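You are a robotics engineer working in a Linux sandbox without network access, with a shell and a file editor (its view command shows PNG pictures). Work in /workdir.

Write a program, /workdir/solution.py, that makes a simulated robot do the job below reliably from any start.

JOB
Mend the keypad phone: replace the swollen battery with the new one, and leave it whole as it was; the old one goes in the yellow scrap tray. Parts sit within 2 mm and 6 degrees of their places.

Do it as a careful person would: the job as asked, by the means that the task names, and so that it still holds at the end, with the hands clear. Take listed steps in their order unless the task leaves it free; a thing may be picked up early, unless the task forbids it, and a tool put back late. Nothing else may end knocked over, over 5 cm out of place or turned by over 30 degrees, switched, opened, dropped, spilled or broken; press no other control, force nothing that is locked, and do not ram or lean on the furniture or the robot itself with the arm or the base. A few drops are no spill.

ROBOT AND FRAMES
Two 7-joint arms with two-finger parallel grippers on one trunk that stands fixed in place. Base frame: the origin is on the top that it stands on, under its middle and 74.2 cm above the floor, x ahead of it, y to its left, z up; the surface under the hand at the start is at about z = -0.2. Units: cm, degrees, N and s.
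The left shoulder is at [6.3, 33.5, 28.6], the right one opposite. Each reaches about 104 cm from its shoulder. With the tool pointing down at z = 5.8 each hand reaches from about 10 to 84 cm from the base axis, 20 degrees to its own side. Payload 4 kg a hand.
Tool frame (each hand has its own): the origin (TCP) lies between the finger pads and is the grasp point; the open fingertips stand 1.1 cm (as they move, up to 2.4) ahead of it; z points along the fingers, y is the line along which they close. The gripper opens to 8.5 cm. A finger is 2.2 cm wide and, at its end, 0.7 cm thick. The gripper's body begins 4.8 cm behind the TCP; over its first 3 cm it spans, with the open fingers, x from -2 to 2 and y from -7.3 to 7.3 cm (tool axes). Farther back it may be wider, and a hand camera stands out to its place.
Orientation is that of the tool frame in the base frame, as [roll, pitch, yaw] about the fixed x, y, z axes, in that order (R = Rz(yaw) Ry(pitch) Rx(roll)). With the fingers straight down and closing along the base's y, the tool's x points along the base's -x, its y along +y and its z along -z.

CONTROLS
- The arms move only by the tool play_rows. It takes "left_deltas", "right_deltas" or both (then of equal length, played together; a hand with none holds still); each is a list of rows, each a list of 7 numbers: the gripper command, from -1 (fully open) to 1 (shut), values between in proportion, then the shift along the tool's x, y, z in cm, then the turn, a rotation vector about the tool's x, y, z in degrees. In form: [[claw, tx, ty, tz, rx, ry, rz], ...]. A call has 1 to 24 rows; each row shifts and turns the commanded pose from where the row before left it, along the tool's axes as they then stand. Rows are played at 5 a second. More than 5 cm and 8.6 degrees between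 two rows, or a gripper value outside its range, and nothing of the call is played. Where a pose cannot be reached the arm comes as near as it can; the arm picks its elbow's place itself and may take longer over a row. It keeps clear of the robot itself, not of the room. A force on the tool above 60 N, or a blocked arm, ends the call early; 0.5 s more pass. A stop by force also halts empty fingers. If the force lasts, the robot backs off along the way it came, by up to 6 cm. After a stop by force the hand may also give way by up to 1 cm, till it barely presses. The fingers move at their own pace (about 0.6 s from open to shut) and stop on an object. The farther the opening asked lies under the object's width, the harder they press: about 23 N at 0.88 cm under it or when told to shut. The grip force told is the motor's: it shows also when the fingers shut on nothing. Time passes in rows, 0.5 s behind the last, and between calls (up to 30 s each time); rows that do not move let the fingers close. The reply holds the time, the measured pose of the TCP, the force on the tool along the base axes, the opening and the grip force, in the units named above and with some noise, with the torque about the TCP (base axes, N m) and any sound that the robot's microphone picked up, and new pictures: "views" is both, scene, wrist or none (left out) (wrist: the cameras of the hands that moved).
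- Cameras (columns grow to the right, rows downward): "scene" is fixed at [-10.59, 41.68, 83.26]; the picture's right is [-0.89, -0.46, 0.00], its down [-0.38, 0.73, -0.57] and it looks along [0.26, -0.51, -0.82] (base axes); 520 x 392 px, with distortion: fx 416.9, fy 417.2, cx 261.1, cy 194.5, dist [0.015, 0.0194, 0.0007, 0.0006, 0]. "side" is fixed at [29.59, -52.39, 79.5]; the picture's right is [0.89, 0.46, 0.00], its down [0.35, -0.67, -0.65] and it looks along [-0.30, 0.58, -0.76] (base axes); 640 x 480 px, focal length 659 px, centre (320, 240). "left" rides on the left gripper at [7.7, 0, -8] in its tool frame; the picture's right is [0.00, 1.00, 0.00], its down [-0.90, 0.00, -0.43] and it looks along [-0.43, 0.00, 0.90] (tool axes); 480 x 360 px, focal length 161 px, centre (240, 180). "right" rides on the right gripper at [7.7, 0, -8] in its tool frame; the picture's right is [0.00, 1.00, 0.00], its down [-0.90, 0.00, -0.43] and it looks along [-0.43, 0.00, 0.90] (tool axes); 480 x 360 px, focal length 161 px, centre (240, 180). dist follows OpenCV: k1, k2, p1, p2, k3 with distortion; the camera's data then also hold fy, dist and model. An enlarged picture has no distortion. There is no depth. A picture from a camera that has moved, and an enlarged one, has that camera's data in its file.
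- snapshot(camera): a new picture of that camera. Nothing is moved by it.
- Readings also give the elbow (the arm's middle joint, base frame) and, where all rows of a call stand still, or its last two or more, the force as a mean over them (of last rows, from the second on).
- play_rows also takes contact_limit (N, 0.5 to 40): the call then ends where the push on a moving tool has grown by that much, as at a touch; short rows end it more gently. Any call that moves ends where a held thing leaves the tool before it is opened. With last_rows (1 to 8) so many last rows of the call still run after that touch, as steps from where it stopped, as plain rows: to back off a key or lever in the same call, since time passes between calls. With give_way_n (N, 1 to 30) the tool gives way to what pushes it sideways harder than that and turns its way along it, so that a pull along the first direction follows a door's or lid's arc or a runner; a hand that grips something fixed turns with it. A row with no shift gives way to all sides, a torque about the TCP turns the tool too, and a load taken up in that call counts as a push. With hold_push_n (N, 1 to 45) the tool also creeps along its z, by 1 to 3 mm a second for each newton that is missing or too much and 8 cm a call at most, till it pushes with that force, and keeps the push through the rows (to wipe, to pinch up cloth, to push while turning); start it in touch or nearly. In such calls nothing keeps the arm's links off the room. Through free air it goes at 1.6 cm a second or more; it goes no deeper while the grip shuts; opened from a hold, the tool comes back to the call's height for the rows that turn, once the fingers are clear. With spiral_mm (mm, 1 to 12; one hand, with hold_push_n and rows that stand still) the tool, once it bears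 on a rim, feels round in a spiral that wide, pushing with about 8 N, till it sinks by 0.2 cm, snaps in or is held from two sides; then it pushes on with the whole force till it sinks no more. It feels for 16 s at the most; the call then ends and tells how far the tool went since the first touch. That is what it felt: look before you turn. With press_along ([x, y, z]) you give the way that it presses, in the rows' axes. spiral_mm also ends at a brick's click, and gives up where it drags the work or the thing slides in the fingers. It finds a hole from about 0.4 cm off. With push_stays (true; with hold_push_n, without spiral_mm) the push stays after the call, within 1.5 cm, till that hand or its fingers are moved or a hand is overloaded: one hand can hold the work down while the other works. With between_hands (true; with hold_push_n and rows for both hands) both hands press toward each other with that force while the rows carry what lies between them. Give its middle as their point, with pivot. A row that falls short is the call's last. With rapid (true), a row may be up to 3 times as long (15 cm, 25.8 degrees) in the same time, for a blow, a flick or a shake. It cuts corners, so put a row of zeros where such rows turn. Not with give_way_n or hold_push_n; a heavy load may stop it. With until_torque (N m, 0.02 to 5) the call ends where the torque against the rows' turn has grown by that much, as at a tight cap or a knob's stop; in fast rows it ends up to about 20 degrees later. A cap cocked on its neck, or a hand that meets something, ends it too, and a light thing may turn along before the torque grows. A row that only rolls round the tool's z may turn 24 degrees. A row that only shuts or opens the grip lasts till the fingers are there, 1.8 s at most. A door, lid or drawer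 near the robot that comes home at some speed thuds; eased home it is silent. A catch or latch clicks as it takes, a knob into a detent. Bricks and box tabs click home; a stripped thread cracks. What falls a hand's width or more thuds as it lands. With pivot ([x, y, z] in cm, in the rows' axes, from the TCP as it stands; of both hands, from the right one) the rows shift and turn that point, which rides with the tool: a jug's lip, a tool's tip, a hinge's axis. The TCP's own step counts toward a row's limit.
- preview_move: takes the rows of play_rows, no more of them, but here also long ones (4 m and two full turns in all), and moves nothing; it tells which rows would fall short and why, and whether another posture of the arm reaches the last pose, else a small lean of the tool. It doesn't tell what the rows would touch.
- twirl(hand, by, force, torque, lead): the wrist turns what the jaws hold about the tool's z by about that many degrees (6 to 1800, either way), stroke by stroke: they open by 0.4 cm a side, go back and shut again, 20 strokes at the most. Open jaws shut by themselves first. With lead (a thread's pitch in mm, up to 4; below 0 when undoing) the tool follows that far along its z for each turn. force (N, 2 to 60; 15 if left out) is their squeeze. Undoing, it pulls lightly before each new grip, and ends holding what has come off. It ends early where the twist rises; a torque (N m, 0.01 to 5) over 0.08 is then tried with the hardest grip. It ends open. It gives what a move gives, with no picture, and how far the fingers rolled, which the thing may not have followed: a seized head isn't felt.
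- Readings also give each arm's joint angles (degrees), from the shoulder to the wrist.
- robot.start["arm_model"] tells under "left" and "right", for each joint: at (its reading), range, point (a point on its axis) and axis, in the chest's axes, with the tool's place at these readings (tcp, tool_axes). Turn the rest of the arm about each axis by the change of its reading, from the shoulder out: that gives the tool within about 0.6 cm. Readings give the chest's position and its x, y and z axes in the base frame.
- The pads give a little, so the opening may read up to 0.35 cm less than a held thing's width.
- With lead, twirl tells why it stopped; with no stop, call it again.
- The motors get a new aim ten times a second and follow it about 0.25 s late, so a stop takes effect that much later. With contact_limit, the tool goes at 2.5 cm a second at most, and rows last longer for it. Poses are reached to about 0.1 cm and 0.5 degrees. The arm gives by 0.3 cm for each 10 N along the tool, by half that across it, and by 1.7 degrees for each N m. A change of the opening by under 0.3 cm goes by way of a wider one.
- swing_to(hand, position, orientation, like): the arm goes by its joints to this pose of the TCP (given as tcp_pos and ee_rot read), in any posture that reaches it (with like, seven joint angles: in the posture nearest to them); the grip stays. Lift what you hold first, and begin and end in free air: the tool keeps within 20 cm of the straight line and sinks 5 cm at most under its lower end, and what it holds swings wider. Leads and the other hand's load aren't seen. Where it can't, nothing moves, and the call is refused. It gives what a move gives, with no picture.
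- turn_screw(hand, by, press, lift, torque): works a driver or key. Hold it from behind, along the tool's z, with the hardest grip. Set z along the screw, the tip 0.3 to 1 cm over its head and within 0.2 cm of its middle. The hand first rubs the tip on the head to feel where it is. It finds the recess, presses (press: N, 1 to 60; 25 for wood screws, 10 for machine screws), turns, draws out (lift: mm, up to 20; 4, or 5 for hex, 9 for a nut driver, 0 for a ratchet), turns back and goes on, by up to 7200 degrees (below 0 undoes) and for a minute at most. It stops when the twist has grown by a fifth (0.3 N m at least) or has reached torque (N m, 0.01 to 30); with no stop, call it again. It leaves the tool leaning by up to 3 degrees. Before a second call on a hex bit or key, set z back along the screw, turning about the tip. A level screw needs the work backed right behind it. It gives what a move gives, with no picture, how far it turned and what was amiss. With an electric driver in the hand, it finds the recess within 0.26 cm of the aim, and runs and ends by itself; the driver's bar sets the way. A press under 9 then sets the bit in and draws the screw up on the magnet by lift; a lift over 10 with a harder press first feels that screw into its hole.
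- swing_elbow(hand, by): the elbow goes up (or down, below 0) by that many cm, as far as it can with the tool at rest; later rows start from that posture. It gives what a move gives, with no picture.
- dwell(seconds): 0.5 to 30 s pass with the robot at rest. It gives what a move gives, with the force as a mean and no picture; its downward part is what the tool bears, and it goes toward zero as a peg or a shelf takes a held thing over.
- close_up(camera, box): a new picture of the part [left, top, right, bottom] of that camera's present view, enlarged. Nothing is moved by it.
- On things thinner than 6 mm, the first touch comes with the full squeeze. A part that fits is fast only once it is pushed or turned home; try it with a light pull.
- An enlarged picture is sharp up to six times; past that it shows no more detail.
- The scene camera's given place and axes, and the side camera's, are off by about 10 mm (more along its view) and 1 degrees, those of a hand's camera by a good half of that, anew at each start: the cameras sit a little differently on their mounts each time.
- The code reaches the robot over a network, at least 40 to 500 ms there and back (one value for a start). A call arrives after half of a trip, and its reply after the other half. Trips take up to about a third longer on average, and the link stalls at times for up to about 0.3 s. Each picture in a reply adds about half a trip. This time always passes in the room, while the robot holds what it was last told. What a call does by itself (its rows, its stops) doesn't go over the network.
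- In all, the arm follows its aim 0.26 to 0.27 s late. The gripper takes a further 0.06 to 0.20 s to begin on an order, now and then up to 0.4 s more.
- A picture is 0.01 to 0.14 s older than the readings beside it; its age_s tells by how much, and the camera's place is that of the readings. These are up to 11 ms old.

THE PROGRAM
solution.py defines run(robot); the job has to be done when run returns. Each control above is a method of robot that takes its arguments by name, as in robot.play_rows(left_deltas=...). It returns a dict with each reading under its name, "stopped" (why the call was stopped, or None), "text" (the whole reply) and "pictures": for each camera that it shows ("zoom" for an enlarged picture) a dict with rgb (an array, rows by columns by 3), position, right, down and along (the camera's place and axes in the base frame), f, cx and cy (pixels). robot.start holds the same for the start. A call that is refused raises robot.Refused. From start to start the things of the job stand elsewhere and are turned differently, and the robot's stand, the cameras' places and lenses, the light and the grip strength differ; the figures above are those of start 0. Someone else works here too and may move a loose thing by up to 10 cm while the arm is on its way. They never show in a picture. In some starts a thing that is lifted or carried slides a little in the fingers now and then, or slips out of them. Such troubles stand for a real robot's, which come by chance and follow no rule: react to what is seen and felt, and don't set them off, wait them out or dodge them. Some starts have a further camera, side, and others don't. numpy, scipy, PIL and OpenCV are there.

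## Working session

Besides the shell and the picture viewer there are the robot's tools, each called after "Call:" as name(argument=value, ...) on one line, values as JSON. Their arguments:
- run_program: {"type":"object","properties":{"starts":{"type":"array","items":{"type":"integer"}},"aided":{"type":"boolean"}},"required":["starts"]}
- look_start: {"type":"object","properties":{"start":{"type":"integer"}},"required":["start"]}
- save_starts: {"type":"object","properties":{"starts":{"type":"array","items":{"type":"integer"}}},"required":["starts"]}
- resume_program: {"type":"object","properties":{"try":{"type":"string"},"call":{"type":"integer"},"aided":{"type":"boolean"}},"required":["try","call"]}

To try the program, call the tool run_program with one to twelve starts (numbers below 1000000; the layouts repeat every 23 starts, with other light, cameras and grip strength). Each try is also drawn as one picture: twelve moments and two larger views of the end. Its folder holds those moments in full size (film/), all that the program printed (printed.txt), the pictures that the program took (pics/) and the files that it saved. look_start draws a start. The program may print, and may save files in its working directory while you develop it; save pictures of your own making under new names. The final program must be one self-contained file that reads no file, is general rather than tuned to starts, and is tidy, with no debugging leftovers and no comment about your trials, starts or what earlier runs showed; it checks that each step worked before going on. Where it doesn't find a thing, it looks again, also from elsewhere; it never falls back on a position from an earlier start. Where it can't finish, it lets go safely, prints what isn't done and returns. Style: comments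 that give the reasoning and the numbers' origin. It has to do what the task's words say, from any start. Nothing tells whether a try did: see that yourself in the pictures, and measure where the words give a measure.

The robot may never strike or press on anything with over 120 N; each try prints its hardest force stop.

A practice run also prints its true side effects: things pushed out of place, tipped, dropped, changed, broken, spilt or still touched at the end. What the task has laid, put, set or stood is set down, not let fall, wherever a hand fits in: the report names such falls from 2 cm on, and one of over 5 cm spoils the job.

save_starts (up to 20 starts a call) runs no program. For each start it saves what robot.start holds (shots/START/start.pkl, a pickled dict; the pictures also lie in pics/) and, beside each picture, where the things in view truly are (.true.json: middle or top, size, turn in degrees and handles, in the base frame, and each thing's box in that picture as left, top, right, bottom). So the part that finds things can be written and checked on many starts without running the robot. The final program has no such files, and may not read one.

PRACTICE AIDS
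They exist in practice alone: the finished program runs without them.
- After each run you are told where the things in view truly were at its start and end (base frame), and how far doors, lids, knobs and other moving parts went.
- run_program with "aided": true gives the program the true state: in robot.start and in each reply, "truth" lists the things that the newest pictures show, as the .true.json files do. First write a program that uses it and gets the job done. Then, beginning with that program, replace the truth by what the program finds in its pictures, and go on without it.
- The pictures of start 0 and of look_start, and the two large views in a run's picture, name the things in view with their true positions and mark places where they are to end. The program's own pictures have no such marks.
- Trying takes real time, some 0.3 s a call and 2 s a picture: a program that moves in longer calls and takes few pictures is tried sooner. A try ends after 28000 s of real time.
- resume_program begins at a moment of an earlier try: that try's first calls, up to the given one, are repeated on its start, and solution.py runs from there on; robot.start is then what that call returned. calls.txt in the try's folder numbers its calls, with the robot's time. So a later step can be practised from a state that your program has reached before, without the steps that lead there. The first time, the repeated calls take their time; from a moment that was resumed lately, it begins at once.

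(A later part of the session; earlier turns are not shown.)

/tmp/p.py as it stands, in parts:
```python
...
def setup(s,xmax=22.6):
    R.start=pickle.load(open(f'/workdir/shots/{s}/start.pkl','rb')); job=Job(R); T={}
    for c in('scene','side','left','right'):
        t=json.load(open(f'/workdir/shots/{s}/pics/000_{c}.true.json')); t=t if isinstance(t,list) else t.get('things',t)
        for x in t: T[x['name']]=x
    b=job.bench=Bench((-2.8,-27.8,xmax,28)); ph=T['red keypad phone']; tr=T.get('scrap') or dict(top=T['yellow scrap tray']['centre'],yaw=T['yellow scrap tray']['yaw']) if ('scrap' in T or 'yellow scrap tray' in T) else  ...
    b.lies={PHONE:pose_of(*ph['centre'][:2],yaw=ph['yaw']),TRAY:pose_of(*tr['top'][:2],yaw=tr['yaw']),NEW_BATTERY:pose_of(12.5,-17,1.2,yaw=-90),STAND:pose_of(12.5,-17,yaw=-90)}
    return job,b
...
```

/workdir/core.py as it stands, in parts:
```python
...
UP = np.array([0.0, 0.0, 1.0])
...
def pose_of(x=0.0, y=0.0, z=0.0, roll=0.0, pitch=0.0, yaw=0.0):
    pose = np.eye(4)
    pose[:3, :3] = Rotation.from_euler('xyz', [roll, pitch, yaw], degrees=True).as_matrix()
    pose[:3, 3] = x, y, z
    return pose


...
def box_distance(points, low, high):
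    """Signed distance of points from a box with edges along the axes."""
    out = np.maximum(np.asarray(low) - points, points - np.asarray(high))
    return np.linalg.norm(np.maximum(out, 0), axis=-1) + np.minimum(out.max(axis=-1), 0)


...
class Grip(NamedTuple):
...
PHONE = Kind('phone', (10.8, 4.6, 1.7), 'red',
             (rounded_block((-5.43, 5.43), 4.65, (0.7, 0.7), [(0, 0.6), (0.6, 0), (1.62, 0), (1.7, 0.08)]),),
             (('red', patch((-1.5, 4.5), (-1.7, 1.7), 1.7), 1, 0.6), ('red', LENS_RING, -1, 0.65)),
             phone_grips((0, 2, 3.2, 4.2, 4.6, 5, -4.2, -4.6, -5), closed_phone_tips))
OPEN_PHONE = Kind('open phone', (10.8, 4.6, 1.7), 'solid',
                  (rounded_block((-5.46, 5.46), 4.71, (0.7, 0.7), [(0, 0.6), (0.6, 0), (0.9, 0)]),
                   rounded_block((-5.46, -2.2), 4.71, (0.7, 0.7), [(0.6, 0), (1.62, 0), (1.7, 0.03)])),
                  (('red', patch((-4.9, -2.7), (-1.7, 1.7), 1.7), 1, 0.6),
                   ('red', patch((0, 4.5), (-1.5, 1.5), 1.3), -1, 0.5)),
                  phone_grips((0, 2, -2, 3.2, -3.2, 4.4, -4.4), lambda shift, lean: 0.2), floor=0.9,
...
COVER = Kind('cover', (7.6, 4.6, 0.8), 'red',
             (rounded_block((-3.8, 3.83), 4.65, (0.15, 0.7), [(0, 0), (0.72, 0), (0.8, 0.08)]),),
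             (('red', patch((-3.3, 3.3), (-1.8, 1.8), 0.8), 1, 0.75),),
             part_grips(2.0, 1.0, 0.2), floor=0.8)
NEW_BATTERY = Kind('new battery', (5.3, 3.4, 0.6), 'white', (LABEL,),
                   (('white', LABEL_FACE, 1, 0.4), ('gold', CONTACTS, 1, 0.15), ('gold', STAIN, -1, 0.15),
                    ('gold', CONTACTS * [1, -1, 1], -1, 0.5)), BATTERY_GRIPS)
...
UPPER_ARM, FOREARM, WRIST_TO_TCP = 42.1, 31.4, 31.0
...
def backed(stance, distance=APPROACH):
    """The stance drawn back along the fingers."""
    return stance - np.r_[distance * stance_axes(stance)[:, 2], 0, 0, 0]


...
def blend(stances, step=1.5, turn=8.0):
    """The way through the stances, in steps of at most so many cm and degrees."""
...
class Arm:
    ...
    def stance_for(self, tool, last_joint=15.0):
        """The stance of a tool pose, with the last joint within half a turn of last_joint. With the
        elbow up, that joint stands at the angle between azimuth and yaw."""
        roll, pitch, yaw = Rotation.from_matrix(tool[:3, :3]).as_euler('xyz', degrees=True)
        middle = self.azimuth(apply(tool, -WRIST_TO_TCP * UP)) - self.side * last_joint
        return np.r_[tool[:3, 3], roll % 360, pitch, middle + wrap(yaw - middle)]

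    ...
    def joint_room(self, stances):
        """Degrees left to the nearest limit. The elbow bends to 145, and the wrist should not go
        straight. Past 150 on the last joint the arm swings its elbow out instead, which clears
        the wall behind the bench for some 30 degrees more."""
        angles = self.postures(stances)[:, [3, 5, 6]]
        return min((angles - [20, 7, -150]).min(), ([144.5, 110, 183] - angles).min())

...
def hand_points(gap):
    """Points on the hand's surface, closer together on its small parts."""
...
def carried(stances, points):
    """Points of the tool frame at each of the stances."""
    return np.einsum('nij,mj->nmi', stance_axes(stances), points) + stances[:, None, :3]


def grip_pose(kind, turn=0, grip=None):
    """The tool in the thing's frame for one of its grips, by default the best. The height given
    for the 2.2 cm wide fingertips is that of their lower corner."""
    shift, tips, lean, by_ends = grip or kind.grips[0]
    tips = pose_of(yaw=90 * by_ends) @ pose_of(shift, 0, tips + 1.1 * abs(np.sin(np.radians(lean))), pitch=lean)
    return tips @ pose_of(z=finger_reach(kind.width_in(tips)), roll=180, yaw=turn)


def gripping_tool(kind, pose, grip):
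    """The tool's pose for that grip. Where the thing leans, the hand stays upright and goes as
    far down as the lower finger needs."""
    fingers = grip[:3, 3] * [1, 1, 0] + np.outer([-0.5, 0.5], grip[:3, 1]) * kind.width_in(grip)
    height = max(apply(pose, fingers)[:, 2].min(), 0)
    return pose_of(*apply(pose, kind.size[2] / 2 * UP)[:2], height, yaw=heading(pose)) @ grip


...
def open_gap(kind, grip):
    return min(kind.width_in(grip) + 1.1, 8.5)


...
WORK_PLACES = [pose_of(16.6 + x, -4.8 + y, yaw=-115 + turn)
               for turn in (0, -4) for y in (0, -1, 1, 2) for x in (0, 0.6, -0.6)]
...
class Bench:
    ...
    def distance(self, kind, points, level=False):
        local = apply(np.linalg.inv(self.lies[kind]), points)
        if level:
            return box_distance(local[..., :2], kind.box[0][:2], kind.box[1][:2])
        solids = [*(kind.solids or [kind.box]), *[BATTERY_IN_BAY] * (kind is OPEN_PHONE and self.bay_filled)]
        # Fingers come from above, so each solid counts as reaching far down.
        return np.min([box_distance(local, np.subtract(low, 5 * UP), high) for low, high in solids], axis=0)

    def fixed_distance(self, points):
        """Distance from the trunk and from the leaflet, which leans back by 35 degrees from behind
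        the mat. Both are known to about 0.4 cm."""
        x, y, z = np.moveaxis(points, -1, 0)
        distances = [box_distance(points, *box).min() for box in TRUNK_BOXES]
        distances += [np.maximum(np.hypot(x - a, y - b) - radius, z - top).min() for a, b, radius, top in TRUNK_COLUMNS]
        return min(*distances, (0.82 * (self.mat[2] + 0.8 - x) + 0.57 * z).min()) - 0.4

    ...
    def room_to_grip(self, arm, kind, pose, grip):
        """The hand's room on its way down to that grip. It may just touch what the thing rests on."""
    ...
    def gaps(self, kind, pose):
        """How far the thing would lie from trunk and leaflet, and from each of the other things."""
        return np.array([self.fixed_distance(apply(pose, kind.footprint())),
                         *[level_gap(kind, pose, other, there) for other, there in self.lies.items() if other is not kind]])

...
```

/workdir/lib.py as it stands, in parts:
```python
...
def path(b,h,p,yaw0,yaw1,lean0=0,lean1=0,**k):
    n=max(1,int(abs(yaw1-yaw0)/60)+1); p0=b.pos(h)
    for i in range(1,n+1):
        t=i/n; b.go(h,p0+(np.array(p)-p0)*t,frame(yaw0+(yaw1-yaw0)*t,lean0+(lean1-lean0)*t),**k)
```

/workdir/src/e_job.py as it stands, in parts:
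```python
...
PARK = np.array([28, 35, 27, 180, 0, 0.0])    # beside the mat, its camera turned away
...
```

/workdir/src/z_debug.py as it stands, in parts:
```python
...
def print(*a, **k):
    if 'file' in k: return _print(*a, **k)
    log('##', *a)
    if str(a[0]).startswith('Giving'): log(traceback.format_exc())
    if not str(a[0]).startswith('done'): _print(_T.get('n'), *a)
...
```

```bash
cd /workdir; cat > /tmp/p8.py <<'EOF'
import sys; sys.path.insert(0,'/tmp')
from p import *
def parts(b,arm,stances,gap,but):
    way=blend(stances,2.,15.); pts=carried(way,hand_points(round(gap,1))).reshape(-1,3)
    oh=box_distance(pts*[1,-arm.side,1],PARK[:3]-[7,8,2],PARK[:3]+[11,8,40]).min()
    wrist=carried(way,[-WRIST_TO_TCP*UP])[:,0,:2]; oa=np.linalg.norm(wrist-arm.shoulder[:2]*[1,-1],axis=1).min()-12
    return 'J %.1f fix %.1f oh %.1f oa %.1f'%(arm.joint_room(way)/4,b.fixed_distance(pts),oh,oa),{k.name[:5]:round(float(b.distance(k,pts).min()),1) for k in b.lies if k not in but}
def case(s,kind,x,y,yaw):
    job,b=setup(s); b.lies[OPEN_PHONE]=WORK_PLACES[0]; del b.lies[PHONE]; job.phone=OPEN_PHONE; b.lies[COVER]=pose_of(15.7,7.2,yaw=-115)
    b.lies[kind]=pose_of(x,y,yaw=yaw); return job,b
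if __name__=='__main__':
  for s,kind,x,y,yaw in [(19,NEW_BATTERY,16.2,-25.8,-86),(12,NEW_BATTERY,11.2,-26.6,-71),(19,COVER,11.6,.2,-117),(9,COVER,14.6,4.3,-170),(21,COVER,12.6,1.1,-122)]:
    job,b=case(s,kind,x,y,yaw); p=b.lies[kind]; out=[]
    for g in [Grip(sh,.15,l,e) for e in (False,True) for sh in ((0,1.4,-1.4,2.8,-2.8) if not e else (0,1,-1)) for l in (0,15,-15,27,-27)]:
        for arm in (job.left,job.right):
            for t in (0,180):
                G=grip_pose(kind,t,g); st=arm.stance_for(gripping_tool(kind,p,G))
                out.append((round(b.room_to_grip(arm,kind,p,G),1),arm.name,t,tuple(g),st,G,arm))
    out.sort(key=lambda o:-o[0]); print(s,kind.name,x,y,b.gaps(kind,p))
    for o in out[:2]+[o for o in out if o[3][2]==0][:1]: print('   ',*o[:4],*parts(b,o[6],[backed(o[4]),o[4]],open_gap(kind,o[5]),[kind]))
EOF
python3 /tmp/p8.py
```

```text
19 new battery 16.2 -25.8 [ 4.  30.3  1.5 12.4 25.9]
    1.3 left 0 (-1.4, 0.15, -15, False) J 3.9 fix 2.4 oh 1.3 oa 7.7 {'scrap': 24.2, 'stand': 1.8, 'open ': 10.0, 'cover': 20.7}
    0.8 right 180 (1, 0.15, 27, True) J 1.0 fix 0.8 oh 46.3 oa 51.3 {'scrap': 27.2, 'stand': 1.0, 'open ': 9.3, 'cover': 22.2}
    -0.1 left 0 (-2.8, 0.15, 0, False) J 10.4 fix 1.0 oh -0.1 oa 2.1 {'scrap': 25.8, 'stand': 0.4, 'open ': 11.2, 'cover': 22.5}
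12 new battery 11.2 -26.6 [ 0.4 31.8  1.9 13.6 26.7]
    0.4 left 180 (-1.4, 0.15, -15, False) J 4.3 fix 0.4 oh 9.3 oa 4.0 {'scrap': 22.1, 'stand': 1.4, 'open ': 9.1, 'cover': 19.2}
    0.4 left 0 (-1.4, 0.15, -27, False) J 0.4 fix 0.6 oh 8.8 oa 10.0 {'scrap': 23.3, 'stand': 1.4, 'open ': 9.8, 'cover': 20.5}
    -2.0 left 180 (-2.8, 0.15, 0, False) J 4.4 fix -0.1 oh 6.3 oa -2.0 {'scrap': 23.6, 'stand': 0.3, 'open ': 10.7, 'cover': 20.9}
19 cover 11.6 0.2 [ 2.3  3.4 10.1  8.1  1.9]
    2.1 left 180 (0, 0.15, 27, True) J 5.8 fix 2.1 oh 16.0 oa 20.5 {'scrap': 4.0, 'new b': 6.5, 'stand': 5.6, 'open ': 2.5}
    2.1 right 180 (0, 0.15, 27, True) J 3.6 fix 2.1 oh 24.4 oa 31.7 {'scrap': 4.0, 'new b': 6.5, 'stand': 5.6, 'open ': 2.5}
    -0.1 left 0 (1, 0.15, 0, True) J 2.4 fix -0.1 oh 19.4 oa 21.4 {'scrap': 3.4, 'new b': 7.1, 'stand': 6.3, 'open ': 2.4}
9 cover 14.6 4.3 [ 3.4  1.4 15.7 13.7  1.3]
    0.8 right 180 (0, 0.15, -27, True) J 9.2 fix 1.0 oh 7.6 oa 0.8 {'scrap': 1.2, 'new b': 17.0, 'stand': 15.0, 'open ': 3.7}
    0.8 right 180 (-1, 0.15, -15, True) J 10.1 fix 0.8 oh 8.9 oa 7.1 {'scrap': 1.2, 'new b': 17.8, 'stand': 15.8, 'open ': 4.5}
    -0.2 left 0 (0, 0.15, 0, False) J 1.5 fix 0.1 oh 26.4 oa 26.3 {'scrap': -0.2, 'new b': 12.4, 'stand': 11.0, 'open ': 0.1}
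21 cover 12.6 1.1 [ 2.9  2.8 11.   9.   1.3]
    2.3 left 180 (0, 0.15, 27, True) J 5.1 fix 2.3 oh 15.7 oa 20.5 {'scrap': 4.3, 'new b': 7.4, 'stand': 6.3, 'open ': 2.6}
    2.3 right 180 (0, 0.15, 27, True) J 3.6 fix 2.3 oh 23.6 oa 32.0 {'scrap': 4.3, 'new b': 7.4, 'stand': 6.3, 'open ': 2.6}
    -0.1 left 0 (1, 0.15, 0, True) J 2.2 fix -0.1 oh 19.8 oa 22.4 {'scrap': 4.9, 'new b': 8.1, 'stand': 7.1, 'open ': 2.3}
```

```bash
cd /workdir; ls; wc -l src/*; cat make.sh; cat src/a_head.py src/a_kinds.py
```

```text
build.sh
core.py
e1.py
e10.py
e11.py
e12.py
e13.py
e14.py
e15.py
e16.py
e17.py
e2.py
e3.py
e4.py
e5.py
e6.py
e7.py
e8.py
e9.py
geo.py
kin.py
lib.py
make.sh
mont.py
opt.py
pics
runs
shots
solution.py
src
start0
tri.py
  118 src/a_head.py
  116 src/a_kinds.py
  256 src/b_vision.py
  212 src/c_arm.py
  277 src/d_plan.py
  565 src/e_job.py
   86 src/z_debug.py
 1630 total
#!/bin/bash
# make.sh final | make.sh [faults]
cd /workdir; cat src/a_head.py src/a_kinds.py src/b_vision.py src/c_arm.py src/d_plan.py src/e_job.py > core.py
if [ "$1" = final ]; then cp core.py solution.py; else (cat core.py; sed "s/__FAULTS__/${1:-[]}/" src/z_debug.py) > solution.py; fi
python3 -c "import core, ast; ast.parse(open('solution.py').read())" && wc -l core.py
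"""Mend the keypad phone: cover off, swollen battery to the tray, new one in, cover on.

The cover only comes off while the body is held down, and the two hands fit side by side
only in a small region ahead of the trunk. So the phone is slid there first and put back
at the end. Everything is measured with the hand cameras, which are first calibrated on
the phone. Units are cm, degrees and N; poses are 4x4 matrices in the base frame.
"""
import functools
import itertools
import re
from dataclasses import dataclass, replace
from typing import NamedTuple

import cv2
import numpy as np
from scipy.optimize import least_squares
from scipy.spatial.transform import Rotation

UP = np.array([0.0, 0.0, 1.0])


class GiveUp(Exception):
    """The job cannot be taken further."""


class Setback(Exception):
    """One attempt at a step failed; the step may be tried again after a new look."""


class Dropped(Setback):
    def __init__(self, kind, pose):
        super().__init__(f'the {kind.name} slipped out of the fingers')
        self.kind, self.pose = kind, pose


# ---------------------------------------------------------------- geometry

def pose_of(x=0.0, y=0.0, z=0.0, roll=0.0, pitch=0.0, yaw=0.0):
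    pose = np.eye(4)
    pose[:3, :3] = Rotation.from_euler('xyz', [roll, pitch, yaw], degrees=True).as_matrix()
    pose[:3, 3] = x, y, z
    return pose


def apply(pose, points):
    return np.asarray(points, float) @ pose[:3, :3].T + pose[:3, 3]


def heading(pose):
    return np.degrees(np.arctan2(pose[1, 0], pose[0, 0]))


def tilt(pose):
    return np.degrees(np.arccos(np.clip(pose[2, 2], -1, 1)))


def levelled(pose):
    return pose_of(*pose[:3, 3], yaw=heading(pose))


def wrap(angle):
    return (angle + 180) % 360 - 180


def apart(a, b):
    """Level distance and turn between two poses."""
    return np.linalg.norm(a[:2, 3] - b[:2, 3]), abs(wrap(heading(a) - heading(b)))


def ramp(value, zero, one):
    return np.clip((value - zero) / (one - zero), 0, 1)


def box_corners(low, high):
    return np.array(list(itertools.product(*zip(low, high))), float)


def box_distance(points, low, high):
    """Signed distance of points from a box with edges along the axes."""
    out = np.maximum(np.asarray(low) - points, points - np.asarray(high))
    return np.linalg.norm(np.maximum(out, 0), axis=-1) + np.minimum(out.max(axis=-1), 0)


def rounded_block(x_range, width, radii, rings):
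    """Corners of a convex block: a rectangle whose -x and +x ends are rounded by the two
    radii, repeated at each (height, inset) ring."""
    points = []
    for (z, inset), (end, side) in itertools.product(rings, itertools.product((0, 1), (-1, 1))):
        way, radius = 2 * end - 1, max(radii[end], inset)
        for angle in np.radians([0, 22.5, 45, 67.5, 90]):
            points.append([x_range[end] - way * (radius - (radius - inset) * np.cos(angle)),
                           side * (width / 2 - radius + (radius - inset) * np.sin(angle)), z])
    return np.array(points)


# ---------------------------------------------------------------- the hand's shape

def finger_reach(gap):
    """How far the fingertips stand ahead of the TCP; they swing forward as they close."""
    return float(np.interp(gap, [0, 2, 3.4, 4.6, 5.6, 7, 8.5], [2.4, 2.4, 2.33, 2.17, 1.97, 1.6, 1.1]))


def hand_boxes(gap):
    """Boxes round the hand in the tool frame: the gripper first, then what is mounted on it."""
    pad, tip = gap / 2, finger_reach(gap)
    finger = [((-1.1, pad, tip - 1), (1.1, pad + 0.7, tip)),
              ((-1.1, pad, tip - 4), (1.1, pad + 1.3, tip - 0.6)),
              ((-1.5, pad, tip - 6.2), (1.5, pad + 3.5, tip - 4.2)),
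              ((-1.3, 2, -8.6), (1.3, 6.3 + 0.09 * gap, tip - 6.2))]
    mirrored = [((low[0], -high[1], low[2]), (high[0], -low[1], high[2])) for low, high in finger]
    gripper = finger + mirrored + [((-2, -4.3, -10.7), (2, 4.3, -4.8))]
    mounted = [((-5.7, -1.8, -12.5), (-3.2, 1.8, -8.6)),
               ((3.5, -1.4, -13), (10, 1.4, -8)),
               ((3, -4.6, -17.2), (7.9, 4.6, -14.5)),
               ((-3.5, -3.5, -25), (3.5, 3.5, -10.7))]
    return gripper, mounted


# ---------------------------------------------------------------- the things

class Grip(NamedTuple):
    shift: float    # from the thing's middle
    tips: float     # the fingertips' height over its underside
    lean: float = 0.0    # of the hand, the way of the shift
    by_ends: bool = False


@dataclass(eq=False)
class Kind:
    """A thing's own frame lies under its middle, with x along it, away from the lens or contacts."""
    name: str
    size: tuple
    colour: str = ''      # the map in which it stands out
    blocks: tuple = ()    # convex pieces that give its outline
    signs: tuple = ()     # (colour, spots, +1 or -1, bound): its share there is over or under the bound
    grips: tuple = ()     # best first
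    floor: float = 0.0    # height at which a part rests in or on it
    solids: tuple = ()    # the boxes that fingers must keep out of, if not the whole box
    upturned: tuple = ()  # the signs when it lies on its back

    @property
    def box(self):
        return np.multiply(self.size, (-0.5, -0.5, 0)), np.multiply(self.size, (0.5, 0.5, 1))

    @property
    def is_part(self):
        """A part is short enough to be gripped by its ends, and may come to lean on other things."""
        return self.size[0] < 8

    def width_in(self, grip):
        """Its size between the fingers, when grip is the tool's pose in its frame."""
        return self.size[0] if abs(grip[0, 1]) > abs(grip[1, 1]) else self.size[1]

    def footprint(self, margin=0.0):
        length, width = self.size[0] / 2 + margin, self.size[1] / 2 + margin
        return patch((-length, length), (-width, width), 0, 9)


def patch(x_range, y_range, z, count=7):
    return np.array(list(itertools.product(np.linspace(*x_range, count), np.linspace(*y_range, count), [z])))


def phone_grips(shifts, tips):
    """Close to the trunk the phone has to be taken by one end, with the hand leaning away."""
    places = sorted(itertools.product(shifts, (0, 12, -12, 20, -20, 27, -27)),
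                    key=lambda place: abs(place[0]) / 4.6 + abs(place[1]) / 20)
    return tuple(Grip(shift, tips(shift, lean), lean) for shift, lean in places)


def part_grips(along, across, tips):
    """A part that leans on something can be taken only near its low end or its low side."""
    return (*(Grip(shift, tips) for shift in (0, along, -along)),
            *(Grip(shift, tips, by_ends=True) for shift in (0, across, -across)),
            *(Grip(shift, tips) for shift in (1.5 * along, -1.5 * along)),
            *(Grip(shift, tips, by_ends=True) for shift in (1.7 * across, -1.7 * across)))


def closed_phone_tips(shift, lean):
    """Pads that press on body and cover at once can spring the catch. So they stay beyond the
    cover's end at x = -2.2, or over its seam, which is 0.9 cm up and curves away from x = 4.75."""
    return 0.3 if shift < -2.2 else 1.05 - max(shift + 1.1 - 4.75, 0) * np.tan(np.radians(max(lean, 0)))


# Sizes and features as measured on the parts in calibrated close-ups.
LENS_RING = np.array([[-4.17 + 0.36 * np.cos(a), 0.36 * np.sin(a), 1.7] for a in np.arange(12) * np.pi / 6])
BATTERY_GRIPS = part_grips(1.4, 0.8, 0.15)
# A battery is known by its label alone: its sides lie in shade and its contacts' end is black.
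LABEL = rounded_block((-2.32, 2.64), 3.41, (0.05, 0.1), [(0.6, 0)])
LABEL_FACE = patch((-2, 2.3), (-1.4, 1.4), 0.6, 15)
CONTACTS = patch((-2.55, -2.45), (0.35, 1.3), 0.6)
STAIN = patch((0.7, 2.2), (-1.4, -0.3), 0.6)

PHONE = Kind('phone', (10.8, 4.6, 1.7), 'red',
             (rounded_block((-5.43, 5.43), 4.65, (0.7, 0.7), [(0, 0.6), (0.6, 0), (1.62, 0), (1.7, 0.08)]),),
             (('red', patch((-1.5, 4.5), (-1.7, 1.7), 1.7), 1, 0.6), ('red', LENS_RING, -1, 0.65)),
             phone_grips((0, 2, 3.2, 4.2, 4.6, 5, -4.2, -4.6, -5), closed_phone_tips))
OPEN_PHONE = Kind('open phone', (10.8, 4.6, 1.7), 'solid',
                  (rounded_block((-5.46, 5.46), 4.71, (0.7, 0.7), [(0, 0.6), (0.6, 0), (0.9, 0)]),
                   rounded_block((-5.46, -2.2), 4.71, (0.7, 0.7), [(0.6, 0), (1.62, 0), (1.7, 0.03)])),
                  (('red', patch((-4.9, -2.7), (-1.7, 1.7), 1.7), 1, 0.6),
                   ('red', patch((0, 4.5), (-1.5, 1.5), 1.3), -1, 0.5)),
                  phone_grips((0, 2, -2, 3.2, -3.2, 4.4, -4.4), lambda shift, lean: 0.2), floor=0.9,
                  # The body, the lens end, and the bay's walls with their finger gap.
                  solids=(((-5.4, -2.3, 0), (5.4, 2.3, 0.9)), ((-5.4, -2.3, 0), (-2.2, 2.3, 1.7)),
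                          ((-2.2, -2.1, 0), (0, 2.1, 1.3)), ((2.9, -2.1, 0), (5.2, 2.1, 1.3))))
COVER = Kind('cover', (7.6, 4.6, 0.8), 'red',
             (rounded_block((-3.8, 3.83), 4.65, (0.15, 0.7), [(0, 0), (0.72, 0), (0.8, 0.08)]),),
             (('red', patch((-3.3, 3.3), (-1.8, 1.8), 0.8), 1, 0.75),),
             part_grips(2.0, 1.0, 0.2), floor=0.8)
NEW_BATTERY = Kind('new battery', (5.3, 3.4, 0.6), 'white', (LABEL,),
                   (('white', LABEL_FACE, 1, 0.4), ('gold', CONTACTS, 1, 0.15), ('gold', STAIN, -1, 0.15),
                    ('gold', CONTACTS * [1, -1, 1], -1, 0.5)), BATTERY_GRIPS)
# Lifted out of the shade, the battery's plain end shows as white as its label.
HELD_BATTERY = replace(NEW_BATTERY, blocks=(np.vstack([LABEL, [[2.6, 1.6, 0.02], [2.6, -1.6, 0.02]]]),))
OLD_BATTERY = Kind('swollen battery', (5.3, 3.4, 0.6), 'grey', (LABEL,),
                   (('grey', LABEL_FACE, 1, 0.4), ('gold', STAIN, 1, 0.15)), BATTERY_GRIPS,
                   upturned=(('grey', LABEL_FACE, 1, 0.8), ('gold', np.vstack([CONTACTS, CONTACTS * [-1, -1, 1]]), -1, 0.03)))
TRAY = Kind('scrap tray', (12.5, 10.0, 3.0), 'yellow',
            (rounded_block((-6.35, 6.35), 10.1, (1, 1), [(0, 0.4), (2.7, 0)]),),
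            (('yellow', patch((-5, 5), (-4, 4), 2), 1, 0.45),), floor=0.4,
            solids=(((-6.25, -5, 0), (-5.65, 5, 3)), ((5.65, -5, 0), (6.25, 5, 3)),
                    ((-6.25, -5, 0), (6.25, -4.4, 3)), ((-6.25, 4.4, 0), (6.25, 5, 3))))
# The new battery waits on a small block, on a pad that juts out by 2 cm all round.
STAND = Kind('stand', (9.3, 7.4, 1.2), floor=1.2,
             solids=(((-4.65, -3.7, 0), (4.65, 3.7, 0.2)), ((-2.4, -1.2, 0), (2.4, 1.2, 1.2))))
# Stands for whatever a carried part has run into, until the next look round.
OBSTACLE = Kind('obstacle', (9, 9, 3))

# Where the parts sit in the phone's frame.
BAY = pose_of(1.45, 0, 0.9)
COVER_SEAT = pose_of(1.6, 0, 0.9)
BATTERY_IN_BAY = tuple(apply(BAY, NEW_BATTERY.box))
```

```bash
cd /workdir; cat src/d_plan.py
```

```text
# ---------------------------------------------------------------- planning

# The robot's own trunk: the plate that juts out over the mat and the mast on it, then the
# pedestal and the arms' feet as (x, y, radius, top).
TRUNK_BOXES = [((-11, -2.8, 6.8), (8.3, 2.8, 9.8)), ((-11, -2.2, 9), (2.2, 2.2, 70))]
TRUNK_COLUMNS = [(0, 0, 5.4, 8), (6, 33, 4.8, 36), (6, -33, 4.8, 36)]
ROOMY, TIGHT = 0.7, 0.15    # clearances that a plan should have, and must have


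@functools.cache
def hand_points(gap):
    """Points on the hand's surface, closer together on its small parts."""
    points = []
    for low, high in sum(hand_boxes(gap), []):
        spacing = 0.8 if np.subtract(high, low).max() < 4 else 1.8
        grid = np.array(list(itertools.product(*[np.linspace(a, b, int((b - a) / spacing) + 2) for a, b in zip(low, high)])))
        points.append(grid[box_distance(grid, low, high) > -1e-6])
    return np.vstack(points)


def carried(stances, points):
    """Points of the tool frame at each of the stances."""
    return np.einsum('nij,mj->nmi', stance_axes(stances), points) + stances[:, None, :3]


def grip_pose(kind, turn=0, grip=None):
    """The tool in the thing's frame for one of its grips, by default the best. The height given
    for the 2.2 cm wide fingertips is that of their lower corner."""
    shift, tips, lean, by_ends = grip or kind.grips[0]
    tips = pose_of(yaw=90 * by_ends) @ pose_of(shift, 0, tips + 1.1 * abs(np.sin(np.radians(lean))), pitch=lean)
    return tips @ pose_of(z=finger_reach(kind.width_in(tips)), roll=180, yaw=turn)


def gripping_tool(kind, pose, grip):
    """The tool's pose for that grip. Where the thing leans, the hand stays upright and goes as
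    far down as the lower finger needs."""
    fingers = grip[:3, 3] * [1, 1, 0] + np.outer([-0.5, 0.5], grip[:3, 1]) * kind.width_in(grip)
    height = max(apply(pose, fingers)[:, 2].min(), 0)
    return pose_of(*apply(pose, kind.size[2] / 2 * UP)[:2], height, yaw=heading(pose)) @ grip


def touch_pose(shift, height, lean, turn):
    """The tool in a thing's frame when the lower edge of its nearly closed fingertips rests on the thing."""
    return pose_of(shift, 0, height, 180, lean, turn) @ pose_of(-1.1 * np.sign(lean), 0, -finger_reach(0))


def open_gap(kind, grip):
    return min(kind.width_in(grip) + 1.1, 8.5)


# Taking the cover off. The right hand grips its far half with the tips just over the seam, which
# is 0.9 cm up. The left leans in from beyond the lens and sets its tips on the phone's top between
# lens and seam; that leaves over 1 cm between the hands.
PULL_GRIP = grip_pose(PHONE, grip=Grip(3.0, 1.1))
HOLDER = touch_pose(-3.3, PHONE.size[2], 33, 180)
HOLDER_GAP, DRAG_GAP = 2.6, 1.0
# Where the phone suits both hands: the right wrist's range, the left elbow's, the trunk's plate
# and the leaflet hem it in from four sides. The others are for when something lies in the way.
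WORK_PLACES = [pose_of(16.6 + x, -4.8 + y, yaw=-115 + turn)
               for turn in (0, -4) for y in (0, -1, 1, 2) for x in (0, 0.6, -0.6)]


def level_gap(kind, pose, other, there):
    """How far apart two things lie, seen from above; below 0 where they overlap."""
    spots = apply(np.linalg.inv(levelled(there)) @ pose, kind.footprint())[:, :2]
    return box_distance(spots, other.box[0][:2], other.box[1][:2]).min()


@dataclass
class Move:
    arm: Arm
    grip: np.ndarray
    goal: np.ndarray


class Bench:
    """What lies where, and which moves have room."""

    def __init__(self, mat):
        self.mat = mat
        self.lies = {}
        self.bay_filled = True    # with a battery that has no entry of its own in lies
        self.tried = []           # the tool's poses for the grips tried since one last held

    def beneath(self, pose):
        """The things that a part at this pose lies in or on."""
        return [kind for kind, there in self.lies.items()
                if box_distance(apply(np.linalg.inv(there), pose[:3, 3])[:2], kind.box[0][:2], kind.box[1][:2]) < 0]

    def floor(self, kind, pose):
        """The height at which the thing would rest flat there. Phone and tray always lie on the mat."""
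        return max([other.floor for other in self.beneath(pose) if other is not kind and kind.is_part], default=0)

    def rests_flat(self, kind):
        pose = self.lies[kind]
        return tilt(pose) < 1 and abs(pose[2, 3] - self.floor(kind, pose)) < 0.05

    def lies_on(self, part, kind):
        return part.is_part and kind in self.lies and level_gap(part, self.lies[part], kind, self.lies[kind]) < 0

    def distance(self, kind, points, level=False):
        local = apply(np.linalg.inv(self.lies[kind]), points)
        if level:
            return box_distance(local[..., :2], kind.box[0][:2], kind.box[1][:2])
        solids = [*(kind.solids or [kind.box]), *[BATTERY_IN_BAY] * (kind is OPEN_PHONE and self.bay_filled)]
        # Fingers come from above, so each solid counts as reaching far down.
        return np.min([box_distance(local, np.subtract(low, 5 * UP), high) for low, high in solids], axis=0)

    def fixed_distance(self, points):
        """Distance from the trunk and from the leaflet, which leans back by 35 degrees from behind
        the mat. Both are known to about 0.4 cm."""
        x, y, z = np.moveaxis(points, -1, 0)
        distances = [box_distance(points, *box).min() for box in TRUNK_BOXES]
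        distances += [np.maximum(np.hypot(x - a, y - b) - radius, z - top).min() for a, b, radius, top in TRUNK_COLUMNS]
        return min(*distances, (0.82 * (self.mat[2] + 0.8 - x) + 0.57 * z).min()) - 0.4

    def room(self, arm, stances, gap, but=()):
        """The hand's least clearance on the way through the stances; 4 degrees left in a joint
        count as 1 cm."""
        way = blend(stances, 2.0, 15.0)
        joints = arm.joint_room(way) / 4
        if joints < -1:
            return joints
        points = carried(way, hand_points(round(float(gap), 1))).reshape(-1, 3)
        low = points[points[:, 2] < points[:, 2].min() + 5]
        other_hand = box_distance(points * [1, -arm.side, 1], PARK[:3] - [7, 8, 2], PARK[:3] + [11, 8, 40]).min()
        # The parked arm's upper arm stands upright; it and this wrist are each about 12 cm thick.
        wrist = carried(way, [-WRIST_TO_TCP * UP])[:, 0, :2]
        other_arm = np.linalg.norm(wrist - arm.shoulder[:2] * [1, -1], axis=1).min() - 12
        return min(joints, self.fixed_distance(points), other_hand, other_arm,
                   *[self.distance(kind, low).min() for kind in self.lies if kind not in but])

    def room_to_grip(self, arm, kind, pose, grip):
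        """The hand's room on its way down to that grip. It may just touch what the thing rests on."""
        stance, gap = arm.stance_for(gripping_tool(kind, pose, grip)), open_gap(kind, grip)
        supports = [other for other in self.beneath(pose) if other is not TRAY]
        room = self.room(arm, [backed(stance), stance], gap, [kind, *supports])
        if room < -0.2:
            return room
        closing = carried(stance[None], np.vstack([hand_points(gap), hand_points(kind.width_in(grip))]))
        return -1.0 if any(self.distance(other, closing).min() < -0.15 for other in self.lies if other is not kind) else room

    def gaps(self, kind, pose):
        """How far the thing would lie from trunk and leaflet, and from each of the other things."""
        return np.array([self.fixed_distance(apply(pose, kind.footprint())),
                         *[level_gap(kind, pose, other, there) for other, there in self.lies.items() if other is not kind]])

    def is_free(self, kind, pose, margin):
        """Whether the thing could lie flat on the mat there with that margin to the other things."""
        if box_distance(apply(pose, kind.footprint())[:, :2], self.mat[:2], self.mat[2:]).max() > 0:
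            return False
        fixed, *loose = self.gaps(kind, pose)
        return fixed > -0.4 and min(loose, default=np.inf) > margin

    def free_places(self, kind, near, margin, turns):
        """Free places on the mat, nearest first; 20 degrees of turn count as 1 cm. Parts are kept
        out in the open, since within 16 cm of the trunk the hands and cameras are hemmed in."""
        x0, y0, x1, y1 = self.mat
        places = np.array(list(itertools.product(np.arange(x0, x1, 0.5), np.arange(y0, y1, 1.0), turns)))
        for other in self.lies:
            if other is not kind:
                places = places[self.distance(other, places * [1, 1, 0], level=True) > margin + kind.size[1] / 2]
        x, y, turn = places.T
        cost = np.hypot(x - near[0, 3], y - near[1, 3]) + abs(turn) / 20 + 3 * kind.is_part * np.maximum(16 - np.hypot(x, y), 0)
        for x, y, turn in places[np.argsort(cost)]:
            pose = pose_of(x, y, yaw=heading(near) + turn)
            if self.is_free(kind, pose, margin):
                yield pose

    def route(self, arm, kind, grip, start, end):
        """A carry from one stance to above another, and the hand's room on it. It stays just 0.6 cm
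        over whatever is below, so that a part would not fall far."""
        underside = apply(np.linalg.inv(grip), kind.footprint(margin=1.5))
        bends = [np.r_[x, y, (start + end)[2:] / 2] for x in (17, 19.5, 14) for y in np.linspace(start[1], end[1], 3)]
        routes = []
        for stances in [[start, end]] + [[start, bend, end] for bend in bends]:
            way = blend(stances, 1.0)
            points = carried(way, underside)
            below = np.zeros(len(way))
            for other, there in self.lies.items():
                if other is not kind:
                    over = self.distance(other, points, level=True).min(axis=1) < 0.3
                    below = np.maximum(below, over * (there[2, 3] + other.size[2]))
            lowest = carried(way, apply(np.linalg.inv(grip), kind.footprint()))[..., 2].min(axis=1)
            below[0] = max(below[0], lowest[0])
            along = np.r_[0, np.cumsum(np.linalg.norm(np.diff(way[:, :2], axis=0), axis=1))]
            height = (below - abs(along - along[:, None])).max(axis=1) + 0.6
            way[:, 2] += height - lowest
            routes.append((along[-1] + 3 * height.max(), way))
        return self.roomiest(arm, [way for _, way in sorted(routes, key=lambda route: route[0])], ROOMY,
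                             kind.width_in(grip), self.lies)

    def roomiest(self, arm, ways, wanted, gap, but=()):
        """The first of the ways with the room wanted, or as much as at its ends, else the one with
        most. Returns it and its room."""
        rooms = []
        for way in ways:
            rooms.append(self.room(arm, way, gap, but))
            if rooms[-1] > min(wanted, self.room(arm, way[:1], gap, but), self.room(arm, way[-1:], gap, but)) - 0.05:
                return way, rooms[-1]
        return ways[np.argmax(rooms)], max(rooms)

    def can_carry(self, arm, kind, grip, start, goal, wanted):
        """Whether the hand has that room at the goal, and on the way as much as it must have or has now."""
        if self.room_to_grip(arm, kind, goal, grip) < wanted:
            return False
        way, room = self.route(arm, kind, grip, start, arm.stance_for(goal @ grip))
        return room > min(TIGHT, self.room(arm, way[:1], kind.width_in(grip), self.lies) - 0.1)

    def plan(self, kind, goals, arms, grips):
        """The first grip and goal for which a hand has room at both ends and between, or None.
        Grips that close along a slope of over 7 degrees come last, as they tend to squeeze a part
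        out, and one that has failed twice is passed over."""
        pose = self.lies[kind]
        options = sorted(itertools.product((ROOMY, TIGHT), grips, arms, (0, 180)),
                         key=lambda option: abs(pose[2, 0 if option[1].by_ends else 1]) > np.sin(np.radians(7)))
        for wanted, choice, arm, turn in options:
            grip = grip_pose(kind, turn, choice)
            tool = gripping_tool(kind, pose, grip)
            failures = sum(np.linalg.norm((tool - tried)[:3, 3]) < 0.7 and abs(tool[:3, 1] @ tried[:3, 1]) > 0.9
                           for tried in self.tried)
            if failures < 2 and self.room_to_grip(arm, kind, pose, grip) > wanted:
                for goal in goals:
                    if self.can_carry(arm, kind, grip, arm.stance_for(tool), goal, wanted):
                        return Move(arm, grip, goal)
        return None

    def spare_place(self, arm):
        """The nearest free place for what the arm holds where it can also take it up again, or None.
        Parts leave a finger's room round the phone, and round the work place too if they can."""
        kind = arm.held
        phone = [pose for other, pose in self.lies.items() if other in (PHONE, OPEN_PHONE) and kind.is_part]
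        both = phone + WORK_PLACES[:len(phone)]
        for wanted, shunned in ((ROOMY, both), (TIGHT, both), (TIGHT, phone)):
            for place in self.free_places(kind, arm.held_pose, 0.5, range(-180, 180, 30)):
                if (all(level_gap(kind, place, PHONE, pose) > 1.5 for pose in shunned)
                        and any(self.room_to_grip(arm, kind, place, grip_pose(kind, turn)) > wanted for turn in (0, 180))
                        and self.can_carry(arm, kind, arm.grip, arm.stance, place, wanted)):
                    return place
        return None

    def plan_drag(self, kind, arms):
        """How fingertips set on top of a thing can draw it to a place where the fingers fit round
        it, without bringing it up against anything on the way; or None."""
        pose = levelled(self.lies[kind])
        least = np.minimum(self.gaps(kind, pose), 0.5) - 0.3

        def helps(goal):
            return (2.5 < apart(goal, pose)[0] < 12
                    and all((self.gaps(kind, between) > least).all() for between in np.linspace(pose, goal, 12))
                    and any(self.room_to_grip(arm, kind, goal, grip_pose(kind, turn)) > 2 * ROOMY
                            for arm in arms for turn in (0, 180)))
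        quarter = kind.size[0] / 4
        for goal in itertools.islice(filter(helps, self.free_places(kind, pose, 2.0, [0])), 0, 12, 3):
            for shift, lean, arm, turn in itertools.product((0, quarter, -quarter), (0, 20, -20, 35, -35), arms,
                                                            range(0, 360, 30)):
                touch = touch_pose(shift, kind.size[2], lean, turn)
                start, end = arm.stance_for(pose @ touch), arm.stance_for(goal @ touch)
                if self.room(arm, [backed(start), start, end, backed(end)], DRAG_GAP, self.beneath(pose)) > 2 * TIGHT:
                    return Move(arm, touch, goal)
        return None

    def free_way(self, arm, goal):
        """A way for the empty hand: straight if that is clear, else higher and by the mat's middle."""
        start = arm.stance
        ways = [[start, goal]]
        for rise, ahead in itertools.product((0, 5, 10), (False, True)):
            vias = [raised(end, max(start[2], goal[2]) + rise - end[2]) for end in (start, goal)]
            if ahead:
                vias = [np.r_[max(via[0], 17), via[1:]] for via in vias]
            ways += [[start, *vias, goal], [start, vias[0], np.r_[18, sum(vias)[1:] / 2], vias[1], goal]]
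        way, room = self.roomiest(arm, ways, 1.5, arm.opening)
        if room < min(0, self.room(arm, [start], arm.opening)) - 0.1:
            raise Setback(f'there is no free way for the {arm.name} hand')
        return way[1:]
```

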